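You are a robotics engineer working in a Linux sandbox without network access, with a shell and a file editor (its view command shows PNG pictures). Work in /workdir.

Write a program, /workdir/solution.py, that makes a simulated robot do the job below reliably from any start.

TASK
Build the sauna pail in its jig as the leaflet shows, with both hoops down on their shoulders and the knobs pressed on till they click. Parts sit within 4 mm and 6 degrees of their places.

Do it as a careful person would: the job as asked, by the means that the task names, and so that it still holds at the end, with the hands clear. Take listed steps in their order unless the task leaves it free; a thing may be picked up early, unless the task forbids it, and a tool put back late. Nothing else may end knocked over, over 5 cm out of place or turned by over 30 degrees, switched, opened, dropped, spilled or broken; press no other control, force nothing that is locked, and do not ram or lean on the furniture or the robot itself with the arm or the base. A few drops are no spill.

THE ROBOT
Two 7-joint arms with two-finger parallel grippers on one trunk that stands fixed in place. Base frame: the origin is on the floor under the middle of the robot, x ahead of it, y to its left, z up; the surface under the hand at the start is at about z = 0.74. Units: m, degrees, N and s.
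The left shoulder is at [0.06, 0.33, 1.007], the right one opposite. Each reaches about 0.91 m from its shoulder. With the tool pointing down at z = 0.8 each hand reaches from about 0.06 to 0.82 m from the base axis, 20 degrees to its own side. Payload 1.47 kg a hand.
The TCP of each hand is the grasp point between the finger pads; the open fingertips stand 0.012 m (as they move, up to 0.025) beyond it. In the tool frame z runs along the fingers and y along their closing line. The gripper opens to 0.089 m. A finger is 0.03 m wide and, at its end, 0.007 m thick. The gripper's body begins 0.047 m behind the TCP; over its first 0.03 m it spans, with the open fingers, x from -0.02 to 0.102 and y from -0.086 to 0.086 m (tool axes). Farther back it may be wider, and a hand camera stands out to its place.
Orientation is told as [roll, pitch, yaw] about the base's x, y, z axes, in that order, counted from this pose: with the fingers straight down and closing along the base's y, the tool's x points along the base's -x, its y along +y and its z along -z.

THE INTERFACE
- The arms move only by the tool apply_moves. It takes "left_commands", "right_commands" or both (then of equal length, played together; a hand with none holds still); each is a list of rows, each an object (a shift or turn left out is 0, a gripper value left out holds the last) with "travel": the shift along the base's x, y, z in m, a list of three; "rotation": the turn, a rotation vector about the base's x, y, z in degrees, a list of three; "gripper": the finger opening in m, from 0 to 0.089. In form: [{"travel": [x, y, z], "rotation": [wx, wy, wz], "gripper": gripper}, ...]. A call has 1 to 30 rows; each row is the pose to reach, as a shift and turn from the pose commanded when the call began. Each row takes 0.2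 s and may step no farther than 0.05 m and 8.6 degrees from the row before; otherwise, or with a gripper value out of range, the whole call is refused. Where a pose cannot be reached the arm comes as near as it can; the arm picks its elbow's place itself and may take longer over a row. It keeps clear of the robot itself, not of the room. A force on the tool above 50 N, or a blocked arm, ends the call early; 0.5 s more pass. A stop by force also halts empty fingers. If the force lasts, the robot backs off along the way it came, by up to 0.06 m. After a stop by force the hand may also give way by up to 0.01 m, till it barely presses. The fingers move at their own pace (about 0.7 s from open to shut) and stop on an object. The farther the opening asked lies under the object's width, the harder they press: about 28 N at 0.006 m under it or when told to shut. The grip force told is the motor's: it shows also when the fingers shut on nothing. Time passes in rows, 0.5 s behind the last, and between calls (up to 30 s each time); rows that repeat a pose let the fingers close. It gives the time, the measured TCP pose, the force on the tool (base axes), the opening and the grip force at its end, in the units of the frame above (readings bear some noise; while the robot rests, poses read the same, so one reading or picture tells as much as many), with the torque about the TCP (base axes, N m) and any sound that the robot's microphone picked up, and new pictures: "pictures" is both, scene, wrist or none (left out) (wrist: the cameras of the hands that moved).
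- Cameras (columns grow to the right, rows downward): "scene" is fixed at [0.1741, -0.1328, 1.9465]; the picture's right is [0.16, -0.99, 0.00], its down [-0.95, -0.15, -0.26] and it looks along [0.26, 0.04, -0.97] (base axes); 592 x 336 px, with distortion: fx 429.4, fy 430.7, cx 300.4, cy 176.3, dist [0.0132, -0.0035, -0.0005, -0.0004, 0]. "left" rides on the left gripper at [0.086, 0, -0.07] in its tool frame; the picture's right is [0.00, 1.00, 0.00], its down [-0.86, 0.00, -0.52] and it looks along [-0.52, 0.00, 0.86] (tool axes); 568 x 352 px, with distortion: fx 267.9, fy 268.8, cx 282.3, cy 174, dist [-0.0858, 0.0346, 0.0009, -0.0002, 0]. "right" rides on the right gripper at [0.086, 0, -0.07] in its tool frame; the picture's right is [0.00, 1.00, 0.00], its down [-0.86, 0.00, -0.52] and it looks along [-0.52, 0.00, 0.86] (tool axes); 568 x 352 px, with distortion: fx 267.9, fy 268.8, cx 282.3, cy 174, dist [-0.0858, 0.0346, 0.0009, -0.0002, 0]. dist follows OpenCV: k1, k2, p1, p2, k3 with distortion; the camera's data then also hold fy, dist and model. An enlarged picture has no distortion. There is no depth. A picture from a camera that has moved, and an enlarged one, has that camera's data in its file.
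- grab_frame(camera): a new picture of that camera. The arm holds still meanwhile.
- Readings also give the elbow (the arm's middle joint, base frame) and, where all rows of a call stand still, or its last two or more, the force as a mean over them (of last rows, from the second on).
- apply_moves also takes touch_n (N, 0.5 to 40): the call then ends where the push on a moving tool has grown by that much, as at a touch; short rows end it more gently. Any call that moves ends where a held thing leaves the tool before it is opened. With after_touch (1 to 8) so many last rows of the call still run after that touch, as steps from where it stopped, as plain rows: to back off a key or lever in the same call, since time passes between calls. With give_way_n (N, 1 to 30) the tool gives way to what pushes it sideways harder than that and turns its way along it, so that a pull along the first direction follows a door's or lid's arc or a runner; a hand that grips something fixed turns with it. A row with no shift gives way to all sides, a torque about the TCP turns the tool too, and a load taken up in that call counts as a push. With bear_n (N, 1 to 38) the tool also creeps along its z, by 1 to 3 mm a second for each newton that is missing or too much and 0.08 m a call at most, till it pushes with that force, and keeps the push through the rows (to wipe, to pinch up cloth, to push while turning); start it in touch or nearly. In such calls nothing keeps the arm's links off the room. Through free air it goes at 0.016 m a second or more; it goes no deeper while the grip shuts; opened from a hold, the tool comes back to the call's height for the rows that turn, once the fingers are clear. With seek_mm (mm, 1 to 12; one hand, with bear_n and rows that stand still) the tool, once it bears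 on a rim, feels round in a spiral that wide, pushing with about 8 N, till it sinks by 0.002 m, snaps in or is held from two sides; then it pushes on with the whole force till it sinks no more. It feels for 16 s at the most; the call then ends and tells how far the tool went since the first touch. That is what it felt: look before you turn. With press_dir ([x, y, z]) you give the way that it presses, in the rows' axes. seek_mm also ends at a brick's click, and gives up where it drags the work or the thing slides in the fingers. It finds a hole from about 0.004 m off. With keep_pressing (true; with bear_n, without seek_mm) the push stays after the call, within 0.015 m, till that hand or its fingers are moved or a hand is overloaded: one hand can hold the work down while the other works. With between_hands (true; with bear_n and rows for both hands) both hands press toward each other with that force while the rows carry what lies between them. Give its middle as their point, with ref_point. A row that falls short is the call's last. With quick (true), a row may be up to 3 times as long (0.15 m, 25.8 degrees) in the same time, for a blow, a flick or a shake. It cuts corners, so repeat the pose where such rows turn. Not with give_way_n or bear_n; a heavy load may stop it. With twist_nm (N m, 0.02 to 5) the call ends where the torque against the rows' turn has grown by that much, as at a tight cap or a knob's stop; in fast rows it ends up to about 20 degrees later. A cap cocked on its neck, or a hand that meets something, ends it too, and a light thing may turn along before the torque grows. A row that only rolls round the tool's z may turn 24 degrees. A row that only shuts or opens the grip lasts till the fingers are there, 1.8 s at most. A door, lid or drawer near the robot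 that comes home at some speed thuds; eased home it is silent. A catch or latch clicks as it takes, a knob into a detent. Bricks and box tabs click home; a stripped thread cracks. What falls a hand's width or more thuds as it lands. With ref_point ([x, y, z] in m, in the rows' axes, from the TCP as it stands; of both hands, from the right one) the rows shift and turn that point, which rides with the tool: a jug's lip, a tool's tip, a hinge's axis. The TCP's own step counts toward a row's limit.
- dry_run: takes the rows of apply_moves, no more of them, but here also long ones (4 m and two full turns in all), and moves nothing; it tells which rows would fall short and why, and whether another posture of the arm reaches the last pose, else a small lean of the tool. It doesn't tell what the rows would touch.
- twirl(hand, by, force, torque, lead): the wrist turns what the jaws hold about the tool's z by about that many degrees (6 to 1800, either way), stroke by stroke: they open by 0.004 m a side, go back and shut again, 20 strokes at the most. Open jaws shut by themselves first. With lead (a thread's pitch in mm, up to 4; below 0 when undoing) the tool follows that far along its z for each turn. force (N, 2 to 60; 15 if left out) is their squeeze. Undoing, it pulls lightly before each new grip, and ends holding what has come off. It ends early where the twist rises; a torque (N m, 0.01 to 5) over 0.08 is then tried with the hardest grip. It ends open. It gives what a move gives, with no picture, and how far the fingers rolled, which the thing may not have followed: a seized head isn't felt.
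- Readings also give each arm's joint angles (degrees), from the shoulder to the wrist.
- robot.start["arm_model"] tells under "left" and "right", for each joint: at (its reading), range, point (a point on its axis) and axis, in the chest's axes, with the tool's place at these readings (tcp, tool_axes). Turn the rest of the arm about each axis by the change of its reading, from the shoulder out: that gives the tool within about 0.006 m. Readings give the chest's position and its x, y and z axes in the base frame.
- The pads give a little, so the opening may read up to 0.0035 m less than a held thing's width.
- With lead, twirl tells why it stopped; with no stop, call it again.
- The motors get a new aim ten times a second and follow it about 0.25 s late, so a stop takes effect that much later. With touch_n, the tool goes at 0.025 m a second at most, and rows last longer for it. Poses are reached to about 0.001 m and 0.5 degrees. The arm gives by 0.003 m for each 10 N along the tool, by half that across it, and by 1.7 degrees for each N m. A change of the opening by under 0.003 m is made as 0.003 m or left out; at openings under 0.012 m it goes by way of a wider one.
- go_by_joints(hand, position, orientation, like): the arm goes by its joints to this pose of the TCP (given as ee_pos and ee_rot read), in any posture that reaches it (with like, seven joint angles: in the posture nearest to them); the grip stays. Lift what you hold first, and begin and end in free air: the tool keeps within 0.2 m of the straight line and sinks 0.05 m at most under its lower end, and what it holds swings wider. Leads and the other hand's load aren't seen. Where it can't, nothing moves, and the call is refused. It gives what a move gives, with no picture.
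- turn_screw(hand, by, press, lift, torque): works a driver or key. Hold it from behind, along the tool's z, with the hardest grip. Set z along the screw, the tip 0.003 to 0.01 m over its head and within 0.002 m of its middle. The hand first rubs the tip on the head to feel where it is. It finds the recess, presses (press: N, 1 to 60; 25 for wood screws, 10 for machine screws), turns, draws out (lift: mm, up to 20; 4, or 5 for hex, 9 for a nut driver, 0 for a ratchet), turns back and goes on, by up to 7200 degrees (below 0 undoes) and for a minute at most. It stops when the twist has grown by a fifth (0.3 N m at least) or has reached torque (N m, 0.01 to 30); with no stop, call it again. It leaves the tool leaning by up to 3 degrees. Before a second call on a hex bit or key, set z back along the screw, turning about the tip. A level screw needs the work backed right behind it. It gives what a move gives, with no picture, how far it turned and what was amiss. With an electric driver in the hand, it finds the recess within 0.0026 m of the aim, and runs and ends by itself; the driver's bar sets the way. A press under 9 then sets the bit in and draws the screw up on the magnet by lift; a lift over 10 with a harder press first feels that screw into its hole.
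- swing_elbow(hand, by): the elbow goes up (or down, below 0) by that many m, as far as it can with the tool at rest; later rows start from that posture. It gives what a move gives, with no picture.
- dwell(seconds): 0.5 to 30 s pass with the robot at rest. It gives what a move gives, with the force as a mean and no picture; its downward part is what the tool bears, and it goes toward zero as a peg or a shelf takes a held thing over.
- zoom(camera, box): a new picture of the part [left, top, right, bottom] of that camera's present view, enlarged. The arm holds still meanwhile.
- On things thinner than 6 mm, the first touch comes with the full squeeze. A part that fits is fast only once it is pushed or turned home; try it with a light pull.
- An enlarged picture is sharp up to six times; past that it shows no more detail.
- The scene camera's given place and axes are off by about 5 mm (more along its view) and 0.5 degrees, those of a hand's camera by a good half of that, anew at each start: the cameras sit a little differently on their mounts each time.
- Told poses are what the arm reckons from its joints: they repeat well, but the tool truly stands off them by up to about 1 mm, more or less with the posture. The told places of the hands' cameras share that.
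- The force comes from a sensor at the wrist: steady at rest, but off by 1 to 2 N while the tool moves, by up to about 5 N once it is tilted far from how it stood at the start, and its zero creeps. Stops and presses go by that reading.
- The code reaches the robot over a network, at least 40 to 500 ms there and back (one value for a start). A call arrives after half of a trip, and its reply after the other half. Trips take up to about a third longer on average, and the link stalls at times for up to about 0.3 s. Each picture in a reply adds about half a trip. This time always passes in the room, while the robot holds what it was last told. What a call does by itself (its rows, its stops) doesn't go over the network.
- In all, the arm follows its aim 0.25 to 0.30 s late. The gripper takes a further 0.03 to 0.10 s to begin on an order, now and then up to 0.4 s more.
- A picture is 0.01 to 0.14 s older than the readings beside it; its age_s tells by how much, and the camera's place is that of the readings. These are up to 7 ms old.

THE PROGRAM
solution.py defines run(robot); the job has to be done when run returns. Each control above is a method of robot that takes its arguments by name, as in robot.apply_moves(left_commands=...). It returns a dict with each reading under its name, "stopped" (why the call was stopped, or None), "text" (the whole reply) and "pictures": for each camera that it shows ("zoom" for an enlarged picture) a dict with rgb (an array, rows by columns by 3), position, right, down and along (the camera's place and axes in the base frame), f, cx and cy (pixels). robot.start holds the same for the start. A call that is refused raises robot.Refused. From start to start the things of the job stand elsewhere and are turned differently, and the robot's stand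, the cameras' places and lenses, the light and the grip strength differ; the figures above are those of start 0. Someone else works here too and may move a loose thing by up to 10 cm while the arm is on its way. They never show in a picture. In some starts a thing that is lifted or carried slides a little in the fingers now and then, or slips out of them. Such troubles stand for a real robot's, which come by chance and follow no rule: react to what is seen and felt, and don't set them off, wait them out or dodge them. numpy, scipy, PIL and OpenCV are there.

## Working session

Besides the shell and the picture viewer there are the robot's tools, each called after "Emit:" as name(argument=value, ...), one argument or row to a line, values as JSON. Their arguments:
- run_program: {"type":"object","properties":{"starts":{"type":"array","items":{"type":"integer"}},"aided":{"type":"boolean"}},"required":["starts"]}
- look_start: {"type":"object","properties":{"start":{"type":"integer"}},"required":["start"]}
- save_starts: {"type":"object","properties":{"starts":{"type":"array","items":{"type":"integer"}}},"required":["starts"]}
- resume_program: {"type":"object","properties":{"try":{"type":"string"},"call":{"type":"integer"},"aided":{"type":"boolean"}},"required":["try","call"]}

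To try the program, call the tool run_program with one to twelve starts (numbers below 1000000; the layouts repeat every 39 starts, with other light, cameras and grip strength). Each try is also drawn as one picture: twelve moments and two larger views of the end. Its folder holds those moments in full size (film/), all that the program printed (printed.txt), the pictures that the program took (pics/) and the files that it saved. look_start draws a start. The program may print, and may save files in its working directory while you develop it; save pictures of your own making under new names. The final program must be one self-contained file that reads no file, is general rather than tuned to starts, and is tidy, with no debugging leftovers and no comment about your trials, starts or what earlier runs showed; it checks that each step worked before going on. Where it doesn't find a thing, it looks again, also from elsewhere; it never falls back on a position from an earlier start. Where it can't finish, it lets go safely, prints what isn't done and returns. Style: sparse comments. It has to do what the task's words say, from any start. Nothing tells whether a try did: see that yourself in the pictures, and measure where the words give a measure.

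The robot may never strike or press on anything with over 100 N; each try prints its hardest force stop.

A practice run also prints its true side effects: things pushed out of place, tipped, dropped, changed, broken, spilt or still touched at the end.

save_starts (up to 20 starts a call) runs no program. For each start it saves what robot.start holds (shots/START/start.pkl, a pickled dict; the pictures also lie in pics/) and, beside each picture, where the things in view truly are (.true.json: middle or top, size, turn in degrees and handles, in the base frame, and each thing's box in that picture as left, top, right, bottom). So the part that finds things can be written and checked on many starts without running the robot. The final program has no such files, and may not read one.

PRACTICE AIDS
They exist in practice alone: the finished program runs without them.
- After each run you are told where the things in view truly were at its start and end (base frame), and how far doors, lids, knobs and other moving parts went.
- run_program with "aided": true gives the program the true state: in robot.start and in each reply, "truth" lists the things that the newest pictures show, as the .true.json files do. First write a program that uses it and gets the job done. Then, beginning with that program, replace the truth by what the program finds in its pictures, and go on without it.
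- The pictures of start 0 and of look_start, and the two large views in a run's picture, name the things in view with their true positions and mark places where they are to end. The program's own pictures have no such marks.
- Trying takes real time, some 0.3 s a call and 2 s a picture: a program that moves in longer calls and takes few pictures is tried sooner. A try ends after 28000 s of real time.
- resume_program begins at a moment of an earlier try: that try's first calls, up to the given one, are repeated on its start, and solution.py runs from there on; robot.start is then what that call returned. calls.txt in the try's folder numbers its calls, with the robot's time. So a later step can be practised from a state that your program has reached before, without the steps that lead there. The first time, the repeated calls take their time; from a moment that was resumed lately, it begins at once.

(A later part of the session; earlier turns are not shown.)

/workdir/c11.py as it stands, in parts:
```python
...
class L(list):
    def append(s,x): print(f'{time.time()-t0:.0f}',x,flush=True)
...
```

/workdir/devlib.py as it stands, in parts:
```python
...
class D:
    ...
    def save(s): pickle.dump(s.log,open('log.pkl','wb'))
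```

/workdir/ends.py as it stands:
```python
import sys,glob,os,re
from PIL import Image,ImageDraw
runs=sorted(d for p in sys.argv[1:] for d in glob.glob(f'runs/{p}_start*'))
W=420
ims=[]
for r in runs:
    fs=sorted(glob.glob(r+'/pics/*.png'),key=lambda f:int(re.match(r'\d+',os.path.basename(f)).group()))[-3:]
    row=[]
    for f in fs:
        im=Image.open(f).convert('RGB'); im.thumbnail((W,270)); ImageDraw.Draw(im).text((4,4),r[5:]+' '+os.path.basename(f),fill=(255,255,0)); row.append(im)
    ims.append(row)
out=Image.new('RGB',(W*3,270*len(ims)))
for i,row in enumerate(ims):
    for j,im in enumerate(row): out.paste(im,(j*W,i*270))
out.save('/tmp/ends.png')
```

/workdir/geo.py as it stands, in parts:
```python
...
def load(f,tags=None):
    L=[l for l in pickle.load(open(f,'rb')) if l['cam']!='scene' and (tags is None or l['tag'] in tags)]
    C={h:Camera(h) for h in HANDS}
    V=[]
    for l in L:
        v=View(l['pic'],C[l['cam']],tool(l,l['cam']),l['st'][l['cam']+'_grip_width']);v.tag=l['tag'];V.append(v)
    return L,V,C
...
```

View /tmp/ends.png

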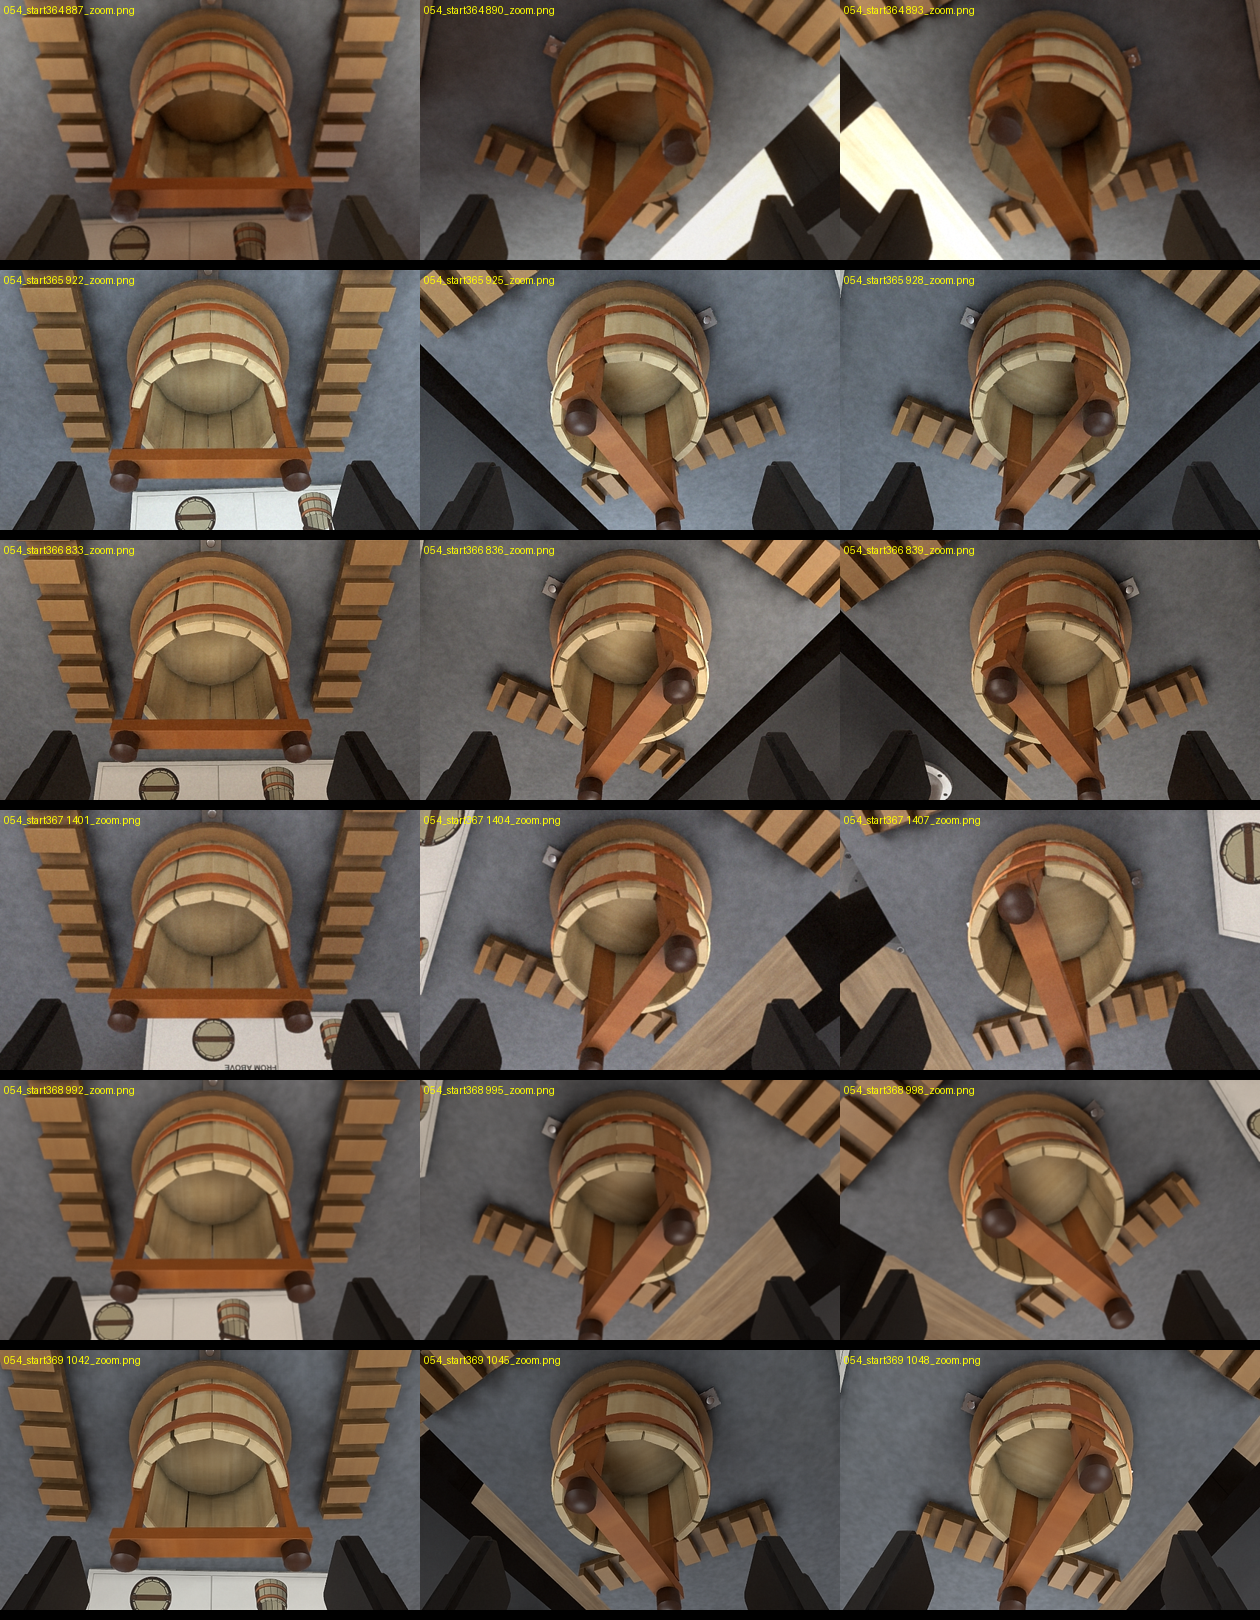

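Emit:
run_program(
  starts=[370,371,372,373,374,375,376],
)

```text
start 370: the program ran to its end; ended at 1292 s after 787 calls; force stops 0; side effects: none; picture: runs/055_start370/film.png
truly, at the start (base frame, m): tall brown stave middle [0.323, -0.322, 0.839], turned 151.0 degrees; short pale stave middle [0.622, -0.295, 0.802], turned -163.0 degrees; short pale stave middle [0.354, -0.436, 0.802], turned -165.0 degrees; short pale stave middle [0.226, -0.126, 0.802], turned 169.0 degrees; short pale stave middle [0.547, -0.122, 0.802], turned 27.0 degrees; short pale stave middle [0.276, -0.176, 0.802], turned -14.0 degrees; short pale stave middle [0.372, -0.196, 0.802], turned 159.0 degrees; tall brown stave middle [0.257, 0.02, 0.839], turned 109.0 degrees; short pale stave middle [0.448, 0.048, 0.802], turned 84.0 degrees; short pale stave middle [0.399, 0.151, 0.802], turned -23.0 degrees; short pale stave middle [0.232, 0.261, 0.802], turned 44.0 degrees; short pale stave middle [0.55, 0.139, 0.802], turned -74.0 degrees; short pale stave middle [0.275, -0.057, 0.802], turned -36.0 degrees; short pale stave middle [0.292, 0.16, 0.802], turned 175.0 degrees; wide copper hoop middle [0.592, 0.304, 0.748], turned -101.0 degrees; narrow copper hoop middle [0.613, -0.462, 0.748], turned 107.0 degrees
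truly, at the end (base frame, m): tall brown stave middle [0.431, -0.155, 0.849], turned -90.0 degrees; short pale stave middle [0.372, -0.032, 0.812], turned 141.0 degrees; short pale stave middle [0.398, -0.011, 0.812], turned 115.0 degrees; short pale stave middle [0.465, -0.012, 0.812], turned 63.0 degrees; short pale stave middle [0.504, -0.098, 0.812], turned -13.0 degrees; short pale stave middle [0.489, -0.127, 0.812], turned -39.0 degrees; short pale stave middle [0.372, -0.127, 0.812], turned -141.0 degrees; tall brown stave middle [0.431, -0.005, 0.849], turned 89.0 degrees; short pale stave middle [0.357, -0.097, 0.812], turned -167.0 degrees; short pale stave middle [0.357, -0.062, 0.812], turned 167.0 degrees; short pale stave middle [0.505, -0.064, 0.812], turned 13.0 degrees; short pale stave middle [0.398, -0.148, 0.812], turned -116.0 degrees; short pale stave middle [0.463, -0.148, 0.812], turned -64.0 degrees; short pale stave middle [0.491, -0.034, 0.812], turned 38.0 degrees; wide copper hoop middle [0.431, -0.08, 0.788], turned -98.0 degrees; narrow copper hoop middle [0.431, -0.079, 0.854], turned -16.0 degrees
The pail is built.

start 371: the program ran to its end; ended at 1555 s after 924 calls; force stops 0; side effects: none; picture: runs/055_start371/film.png
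truly, at the start (base frame, m): tall brown stave middle [0.459, -0.196, 0.839], turned -11.0 degrees; short pale stave middle [0.521, -0.25, 0.802], turned 81.0 degrees; short pale stave middle [0.556, -0.166, 0.802], turned -139.0 degrees; short pale stave middle [0.621, -0.204, 0.802], turned -151.0 degrees; short pale stave middle [0.608, -0.278, 0.802], turned -164.0 degrees; short pale stave middle [0.359, -0.374, 0.802], turned 150.0 degrees; short pale stave middle [0.264, -0.16, 0.802], turned -166.0 degrees; tall brown stave middle [0.359, 0.023, 0.839], turned -155.0 degrees; short pale stave middle [0.228, 0.029, 0.802], turned -65.0 degrees; short pale stave middle [0.235, 0.295, 0.802], turned 87.0 degrees; short pale stave middle [0.358, -0.188, 0.802], turned 157.0 degrees; short pale stave middle [0.602, 0.154, 0.802], turned -32.0 degrees; short pale stave middle [0.542, 0.159, 0.802], turned -156.0 degrees; short pale stave middle [0.307, 0.0, 0.802], turned -114.0 degrees; wide copper hoop middle [0.56, 0.316, 0.748], turned -174.0 degrees; narrow copper hoop middle [0.505, -0.448, 0.748], turned -173.0 degrees
truly, at the end (base frame, m): tall brown stave middle [0.432, -0.156, 0.849], turned -89.0 degrees; short pale stave middle [0.503, -0.096, 0.812], turned -12.0 degrees; short pale stave middle [0.355, -0.065, 0.812], turned 169.0 degrees; short pale stave middle [0.395, -0.013, 0.812], turned 117.0 degrees; short pale stave middle [0.373, -0.13, 0.812], turned -140.0 degrees; short pale stave middle [0.399, -0.15, 0.812], turned -114.0 degrees; short pale stave middle [0.461, -0.011, 0.812], turned 66.0 degrees; tall brown stave middle [0.428, -0.005, 0.849], turned 91.0 degrees; short pale stave middle [0.464, -0.148, 0.812], turned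 -63.0 degrees; short pale stave middle [0.503, -0.062, 0.812], turned 14.0 degrees; short pale stave middle [0.37, -0.034, 0.812], turned 143.0 degrees; short pale stave middle [0.357, -0.099, 0.812], turned -166.0 degrees; short pale stave middle [0.489, -0.126, 0.812], turned -37.0 degrees; short pale stave middle [0.488, -0.031, 0.812], turned 39.0 degrees; wide copper hoop middle [0.43, -0.08, 0.788], turned -82.0 degrees; narrow copper hoop middle [0.43, -0.08, 0.854], turned -28.0 degrees
Looking again: a knob is gone.
Looking again: something has turned up.
The pail is built.

start 372: the program ran to its end; ended at 1365 s after 856 calls; force stops 0; side effects: none; picture: runs/055_start372/film.png
truly, at the start (base frame, m): tall brown stave middle [0.31, -0.157, 0.839], turned 103.0 degrees; short pale stave middle [0.284, -0.201, 0.802], turned -84.0 degrees; short pale stave middle [0.66, 0.018, 0.802], turned -12.0 degrees; short pale stave middle [0.607, -0.165, 0.802], turned 27.0 degrees; short pale stave middle [0.308, -0.419, 0.802], turned -178.0 degrees; short pale stave middle [0.676, -0.33, 0.802], turned 43.0 degrees; short pale stave middle [0.32, -0.315, 0.802], turned -110.0 degrees; tall brown stave middle [0.286, -0.007, 0.839], turned 39.0 degrees; short pale stave middle [0.666, 0.125, 0.802], turned -149.0 degrees; short pale stave middle [0.285, 0.26, 0.802], turned 141.0 degrees; short pale stave middle [0.391, -0.187, 0.802], turned 96.0 degrees; short pale stave middle [0.296, 0.187, 0.802], turned 83.0 degrees; short pale stave middle [0.262, 0.085, 0.802], turned -36.0 degrees; short pale stave middle [0.349, -0.035, 0.802], turned 164.0 degrees; wide copper hoop middle [0.608, 0.332, 0.748], turned -46.0 degrees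; narrow copper hoop middle [0.439, -0.455, 0.748], turned -107.0 degrees
truly, at the end (base frame, m): tall brown stave middle [0.48, -0.156, 0.849], turned -89.0 degrees; short pale stave middle [0.513, -0.149, 0.812], turned -64.0 degrees; short pale stave middle [0.446, -0.013, 0.812], turned 116.0 degrees; short pale stave middle [0.406, -0.064, 0.812], turned 168.0 degrees; short pale stave middle [0.539, -0.128, 0.812], turned -38.0 degrees; short pale stave middle [0.406, -0.099, 0.812], turned -167.0 degrees; short pale stave middle [0.553, -0.063, 0.812], turned 13.0 degrees; tall brown stave middle [0.48, -0.005, 0.85], turned 91.0 degrees; short pale stave middle [0.421, -0.034, 0.812], turned 142.0 degrees; short pale stave middle [0.448, -0.149, 0.812], turned -115.0 degrees; short pale stave middle [0.422, -0.128, 0.812], turned -141.0 degrees; short pale stave middle [0.538, -0.033, 0.812], turned 39.0 degrees; short pale stave middle [0.512, -0.012, 0.813], turned 65.0 degrees; short pale stave middle [0.553, -0.098, 0.812], turned -12.0 degrees; wide copper hoop middle [0.481, -0.081, 0.788], turned 29.0 degrees; narrow copper hoop middle [0.481, -0.081, 0.854], turned -2.0 degrees
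Looking again: a wide hoop is gone.
The pail is built.

start 373: the program ran to its end; ended at 1568 s after 805 calls; force stops 0; side effects: none; picture: runs/055_start373/film.png
truly, at the start (base frame, m): tall brown stave middle [0.612, -0.035, 0.839], turned -158.0 degrees; short pale stave middle [0.282, -0.363, 0.802], turned -132.0 degrees; short pale stave middle [0.496, -0.195, 0.802], turned 109.0 degrees; short pale stave middle [0.404, -0.503, 0.802], turned -13.0 degrees; short pale stave middle [0.295, -0.018, 0.802], turned -132.0 degrees; short pale stave middle [0.293, 0.04, 0.802], turned -91.0 degrees; short pale stave middle [0.563, -0.196, 0.802], turned -120.0 degrees; tall brown stave middle [0.668, -0.149, 0.839], turned 164.0 degrees; short pale stave middle [0.304, -0.078, 0.802], turned 4.0 degrees; short pale stave middle [0.415, 0.137, 0.802], turned 89.0 degrees; short pale stave middle [0.278, -0.148, 0.802], turned -153.0 degrees; short pale stave middle [0.294, 0.274, 0.802], turned -93.0 degrees; short pale stave middle [0.375, 0.018, 0.802], turned -146.0 degrees; short pale stave middle [0.326, 0.095, 0.814], turned 0.0 degrees; wide copper hoop middle [0.544, 0.274, 0.748], turned 95.0 degrees; narrow copper hoop middle [0.584, -0.393, 0.748], turned 92.0 degrees
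truly, at the end (base frame, m): tall brown stave middle [0.48, -0.005, 0.849], turned 91.0 degrees; short pale stave middle [0.514, -0.147, 0.812], turned -64.0 degrees; short pale stave middle [0.407, -0.097, 0.812], turned -167.0 degrees; short pale stave middle [0.406, -0.063, 0.812], turned 167.0 degrees; short pale stave middle [0.54, -0.126, 0.812], turned -38.0 degrees; short pale stave middle [0.538, -0.032, 0.812], turned 39.0 degrees; short pale stave middle [0.422, -0.128, 0.812], turned -141.0 degrees; tall brown stave middle [0.482, -0.155, 0.849], turned -89.0 degrees; short pale stave middle [0.553, -0.062, 0.812], turned 13.0 degrees; short pale stave middle [0.421, -0.033, 0.812], turned 141.0 degrees; short pale stave middle [0.512, -0.011, 0.812], turned 65.0 degrees; short pale stave middle [0.447, -0.012, 0.812], turned 116.0 degrees; short pale stave middle [0.449, -0.149, 0.812], turned -115.0 degrees; short pale stave middle [0.554, -0.096, 0.812], turned -13.0 degrees; wide copper hoop middle [0.481, -0.08, 0.788], turned -133.0 degrees; narrow copper hoop middle [0.481, -0.08, 0.854], turned -165.0 degrees
The pail is built.

start 374: the program ran to its end; ended at 1545 s after 878 calls; force stops 0; side effects: none; picture: runs/055_start374/film.png
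truly, at the start (base frame, m): tall brown stave middle [0.533, -0.441, 0.839], turned 119.0 degrees; short pale stave middle [0.647, -0.449, 0.802], turned 164.0 degrees; short pale stave middle [0.433, -0.431, 0.802], turned 106.0 degrees; short pale stave middle [0.293, -0.384, 0.802], turned -14.0 degrees; short pale stave middle [0.453, -0.303, 0.749], turned 178.0 degrees; short pale stave middle [0.663, -0.237, 0.802], turned 131.0 degrees; short pale stave middle [0.318, -0.456, 0.802], turned 15.0 degrees; tall brown stave middle [0.628, -0.152, 0.839], turned -6.0 degrees; short pale stave middle [0.302, -0.151, 0.802], turned 148.0 degrees; short pale stave middle [0.639, 0.109, 0.802], turned -163.0 degrees; short pale stave middle [0.286, 0.154, 0.802], turned 176.0 degrees; short pale stave middle [0.359, -0.293, 0.802], turned -157.0 degrees; short pale stave middle [0.487, -0.067, 0.802], turned -114.0 degrees; short pale stave middle [0.281, -0.227, 0.802], turned 36.0 degrees; wide copper hoop middle [0.517, 0.142, 0.748], turned -90.0 degrees; narrow copper hoop middle [0.563, -0.632, 0.748], turned 53.0 degrees
truly, at the end (base frame, m): tall brown stave middle [0.481, -0.105, 0.849], turned 90.0 degrees; short pale stave middle [0.554, -0.162, 0.812], turned 13.0 degrees; short pale stave middle [0.422, -0.228, 0.812], turned -140.0 degrees; short pale stave middle [0.448, -0.111, 0.812], turned 116.0 degrees; short pale stave middle [0.406, -0.198, 0.812], turned -166.0 degrees; short pale stave middle [0.554, -0.196, 0.812], turned -13.0 degrees; short pale stave middle [0.54, -0.133, 0.812], turned 39.0 degrees; tall brown stave middle [0.481, -0.255, 0.849], turned -90.0 degrees; short pale stave middle [0.514, -0.112, 0.812], turned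 64.0 degrees; short pale stave middle [0.422, -0.132, 0.812], turned 142.0 degrees; short pale stave middle [0.513, -0.248, 0.812], turned -64.0 degrees; short pale stave middle [0.448, -0.248, 0.812], turned -115.0 degrees; short pale stave middle [0.407, -0.163, 0.812], turned 168.0 degrees; short pale stave middle [0.54, -0.227, 0.812], turned -38.0 degrees; wide copper hoop middle [0.48, -0.179, 0.788], turned 135.0 degrees; narrow copper hoop middle [0.48, -0.179, 0.854], turned 58.0 degrees
The pail is built.

start 375: the program ran to its end; ended at 1341 s after 802 calls; force stops 0; side effects: none; picture: runs/055_start375/film.png
truly, at the start (base frame, m): tall brown stave middle [0.575, -0.378, 0.839], turned 11.0 degrees; short pale stave middle [0.635, -0.389, 0.802], turned 26.0 degrees; short pale stave middle [0.62, 0.038, 0.802], turned -111.0 degrees; short pale stave middle [0.293, -0.096, 0.802], turned 85.0 degrees; short pale stave middle [0.654, -0.24, 0.802], turned 122.0 degrees; short pale stave middle [0.309, -0.03, 0.802], turned -167.0 degrees; short pale stave middle [0.487, -0.394, 0.802], turned -83.0 degrees; tall brown stave middle [0.375, 0.044, 0.839], turned 97.0 degrees; short pale stave middle [0.544, 0.204, 0.757], turned 14.0 degrees; short pale stave middle [0.361, -0.141, 0.802], turned 39.0 degrees; short pale stave middle [0.625, -0.079, 0.802], turned 115.0 degrees; short pale stave middle [0.611, -0.152, 0.802], turned 78.0 degrees; short pale stave middle [0.373, -0.202, 0.802], turned -88.0 degrees; short pale stave middle [0.497, 0.148, 0.802], turned -119.0 degrees; wide copper hoop middle [0.643, 0.321, 0.748], turned 19.0 degrees; narrow copper hoop middle [0.39, -0.558, 0.748], turned -19.0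 degrees
truly, at the end (base frame, m): tall brown stave middle [0.481, -0.155, 0.849], turned -89.0 degrees; short pale stave middle [0.407, -0.062, 0.812], turned 167.0 degrees; short pale stave middle [0.553, -0.062, 0.812], turned 13.0 degrees; short pale stave middle [0.513, -0.012, 0.812], turned 64.0 degrees; short pale stave middle [0.421, -0.032, 0.812], turned 141.0 degrees; short pale stave middle [0.514, -0.148, 0.812], turned -64.0 degrees; short pale stave middle [0.448, -0.149, 0.812], turned -114.0 degrees; tall brown stave middle [0.48, -0.004, 0.849], turned 89.0 degrees; short pale stave middle [0.406, -0.096, 0.812], turned -166.0 degrees; short pale stave middle [0.539, -0.032, 0.812], turned 39.0 degrees; short pale stave middle [0.554, -0.097, 0.812], turned -13.0 degrees; short pale stave middle [0.448, -0.011, 0.812], turned 115.0 degrees; short pale stave middle [0.539, -0.127, 0.812], turned -38.0 degrees; short pale stave middle [0.422, -0.128, 0.812], turned -141.0 degrees; wide copper hoop middle [0.479, -0.08, 0.788], turned 96.0 degrees; narrow copper hoop middle [0.48, -0.08, 0.854], turned -129.0 degrees
The pail is built.

start 376: the program ran to its end; ended at 1563 s after 914 calls; force stops 0; side effects: none; picture: runs/055_start376/film.png
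truly, at the start (base frame, m): tall brown stave middle [0.573, -0.226, 0.764], turned -67.0 degrees; short pale stave middle [0.446, -0.383, 0.802], turned -41.0 degrees; short pale stave middle [0.576, -0.363, 0.802], turned 52.0 degrees; short pale stave middle [0.58, -0.446, 0.802], turned 72.0 degrees; short pale stave middle [0.281, -0.429, 0.802], turned 41.0 degrees; short pale stave middle [0.641, -0.42, 0.802], turned 11.0 degrees; short pale stave middle [0.614, -0.172, 0.802], turned -139.0 degrees; tall brown stave middle [0.64, 0.159, 0.839], turned -136.0 degrees; short pale stave middle [0.279, 0.041, 0.802], turned 93.0 degrees; short pale stave middle [0.613, -0.02, 0.802], turned 1.0 degrees; short pale stave middle [0.366, -0.031, 0.802], turned -143.0 degrees; short pale stave middle [0.28, -0.168, 0.802], turned 74.0 degrees; short pale stave middle [0.347, 0.16, 0.802], turned -51.0 degrees; short pale stave middle [0.47, 0.137, 0.802], turned 124.0 degrees; wide copper hoop middle [0.484, 0.267, 0.748], turned 7.0 degrees; narrow copper hoop middle [0.43, -0.567, 0.748], turned 155.0 degrees
truly, at the end (base frame, m): tall brown stave middle [0.481, -0.206, 0.849], turned -90.0 degrees; short pale stave middle [0.422, -0.178, 0.812], turned -141.0 degrees; short pale stave middle [0.553, -0.147, 0.812], turned -13.0 degrees; short pale stave middle [0.448, -0.198, 0.812], turned -115.0 degrees; short pale stave middle [0.538, -0.082, 0.812], turned 39.0 degrees; short pale stave middle [0.447, -0.062, 0.812], turned 116.0 degrees; short pale stave middle [0.406, -0.148, 0.812], turned -167.0 degrees; tall brown stave middle [0.48, -0.054, 0.849], turned 91.0 degrees; short pale stave middle [0.513, -0.198, 0.812], turned -64.0 degrees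; short pale stave middle [0.406, -0.113, 0.812], turned 167.0 degrees; short pale stave middle [0.554, -0.112, 0.812], turned 13.0 degrees; short pale stave middle [0.512, -0.061, 0.812], turned 65.0 degrees; short pale stave middle [0.539, -0.177, 0.812], turned -39.0 degrees; short pale stave middle [0.421, -0.082, 0.812], turned 141.0 degrees; wide copper hoop middle [0.48, -0.13, 0.788], turned -130.0 degrees; narrow copper hoop middle [0.48, -0.13, 0.854], turned 49.0 degrees
Looking again: something has turned up.
The pail is built.
```

```bash
cd /workdir && python ends.py 055 && cmp solution.py runs/055_start376/solution.py && echo same; grep -n "#" solution.py | cut -c1-170 | head -70; sed -n 1,25p solution.py
```

```text
same
23:# ---------------------------------------------------------------- poses
95:REACH = 0.638       # shoulder to wrist
98:# ---------------------------------------------------------------- arm model
174:# ---------------------------------------------------------------- solids
273:# ---------------------------------------------------------------- the kit, in mm
275:APOTHEM = 68.7      # pail's axis to a stave's inner face, at its foot
277:LEAN = 1.6          # degrees by which the inner face leans inward
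287:LYING = ry(-88.4), ry(93.5), ry(90) @ rz(102.9), ry(90) @ rz(-102.9)       # a stave on its face, back or edges
353:# ---------------------------------------------------------------- colours
355:# Log red/green, blue/green and green, less the felt's: class, share, mean, spread, correlations.
404:# ---------------------------------------------------------------- pictures
663:# ---------------------------------------------------------------- finding things
1170:# ---------------------------------------------------------------- robot
1304:# ---------------------------------------------------------------- planning
1306:CEILING = TABLE + 0.26      # above this, nothing on the table is in the way
1309:TOPPLING = [pose(R=ry(-lean)) for lean in (20, 40, 60, 75)]       # a stave falls inward if it falls
1709:# ---------------------------------------------------------------- getting about and looking round
1711:# Eye and target of the left camera, from the jig; the right one takes their mirror images.
1849:# ---------------------------------------------------------------- handling parts
1951:                rig.move(hand, rig.arm[hand].eased(shifted(rig.tool(hand), 0.1 * UP)), step=0.01)     # it may hang low
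2085:# ---------------------------------------------------------------- building the pail
2089:HOVER, OVER_BASE = 0.145, 0.025      # heights of a stave's foot above the groove's floor
2411:            except (Mishap, ValueError) as mishap:      # the latter from a fit that is left with nothing to go on
"""Builds the stave pail in its jig: staves, two hoops, handle bar and knobs, in the leaflet's order."""
import contextlib
import copy
import functools
import itertools

import cv2
import numpy as np
from scipy import ndimage
from scipy.spatial import ConvexHull, cKDTree
from scipy.spatial.transform import Rotation

HANDS = ('left', 'right')
UP = np.array([0.0, 0.0, 1.0])
MM = 1e-3
TABLE = 0.74


class Mishap(Exception):
    """A step went wrong; the table needs a new look."""


# ---------------------------------------------------------------- poses

def unit(v):
```

View /tmp/ends.png

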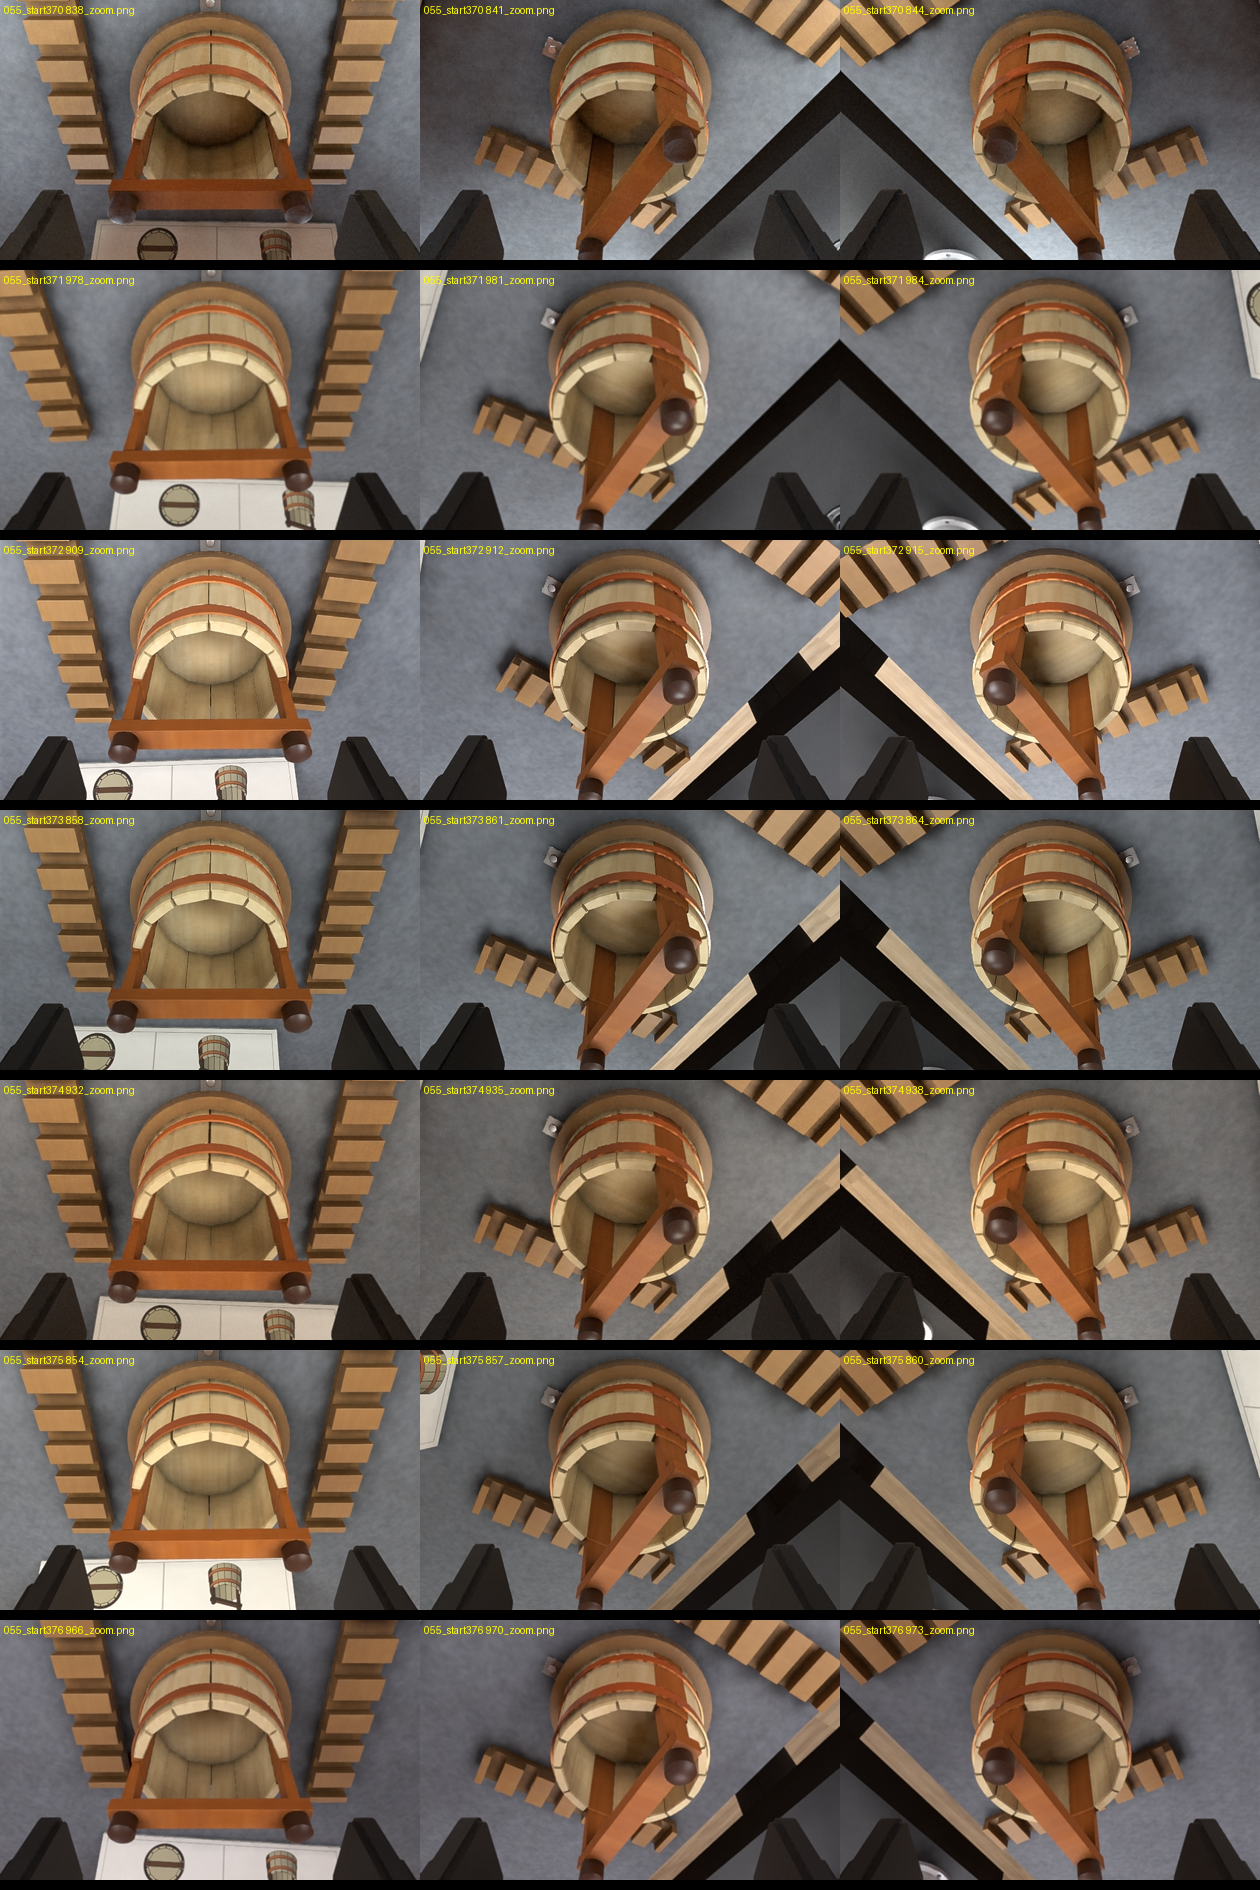

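```bash
cd /workdir && ls runs/055_start371/pics | grep scene | head; python -c "
from PIL import Image
import glob
out=Image.new('RGB',(1500,1000))
for i,s in enumerate((371,372)):
    fs=sorted(glob.glob(f'runs/055_start{s}/film/*'))
    for j,f in enumerate((fs[0],fs[-1])):
        im=Image.open(f).convert('RGB').crop((200,90,500,290)).resize((750,500),Image.LANCZOS)
        out.paste(im,(j*750,i*500))
out.save('/tmp/racks.png')"
```

```text
000_scene.json
000_scene.png
```

View /tmp/racks.png

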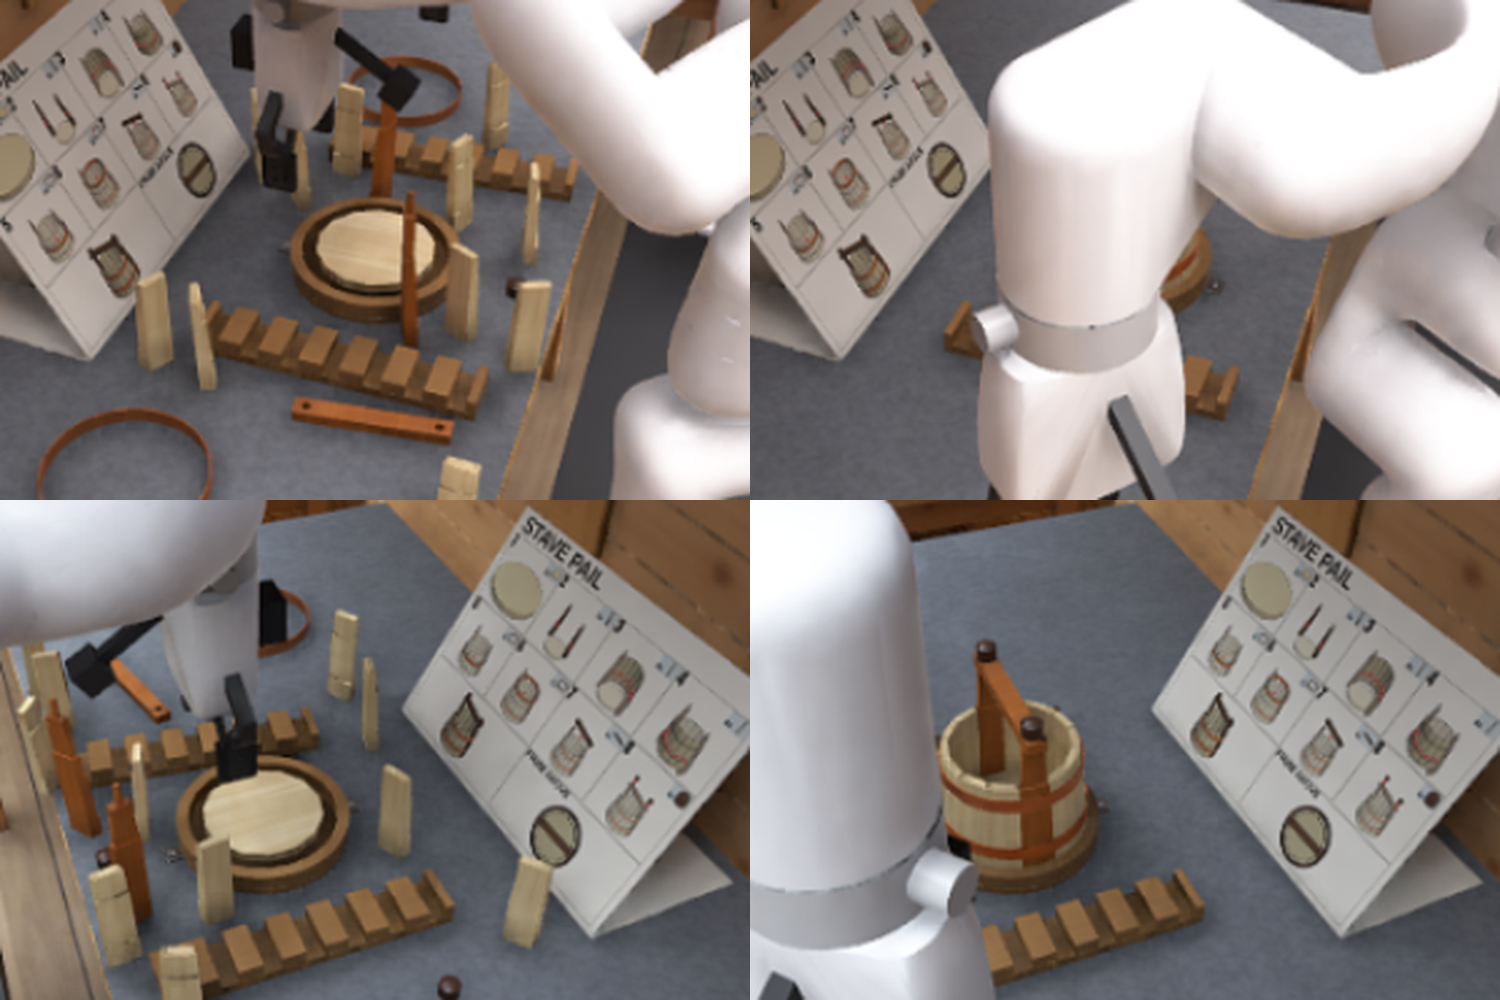

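```bash
cd /workdir && cat > /tmp/ortho.py <<'E'
import json,glob,re,os,numpy as np,cv2
def ortho(f,z=0.76):
    c=json.load(open(f[:-4]+'.json')); im=cv2.imread(f)
    xs,ys=np.meshgrid(np.linspace(0.75,0.15,600),np.linspace(0.27,-0.43,700),indexing='ij')
    P=np.stack([xs,ys,np.full_like(xs,z)],-1)-np.array(c['position'])
    d=P@np.array(c['along']); fx=c.get('f',c.get('fx'))
    u=c['cx']+fx*(P@np.array(c['right']))/d; v=c['cy']+c.get('fy',fx)*(P@np.array(c['down']))/d
    o=cv2.remap(im,u.astype('f4'),v.astype('f4'),cv2.INTER_CUBIC)
    o[::50,:]=(0,255,255); o[:,::50]=(0,255,255)
    return o
rows=[]
for s in (371,372):
    r=f'runs/055_start{s}/pics/'
    fs=sorted(glob.glob(r+'*.png'),key=lambda f:int(re.match(r'\d+',os.path.basename(f)).group()))
    rows.append(np.hstack([ortho(r+'000_scene.png'),ortho(fs[-3])]))
cv2.imwrite('/tmp/racks2.png',np.vstack(rows))
E
python /tmp/ortho.py || cat runs/055_start371/pics/000_scene.json
```

```text
(no output)
```

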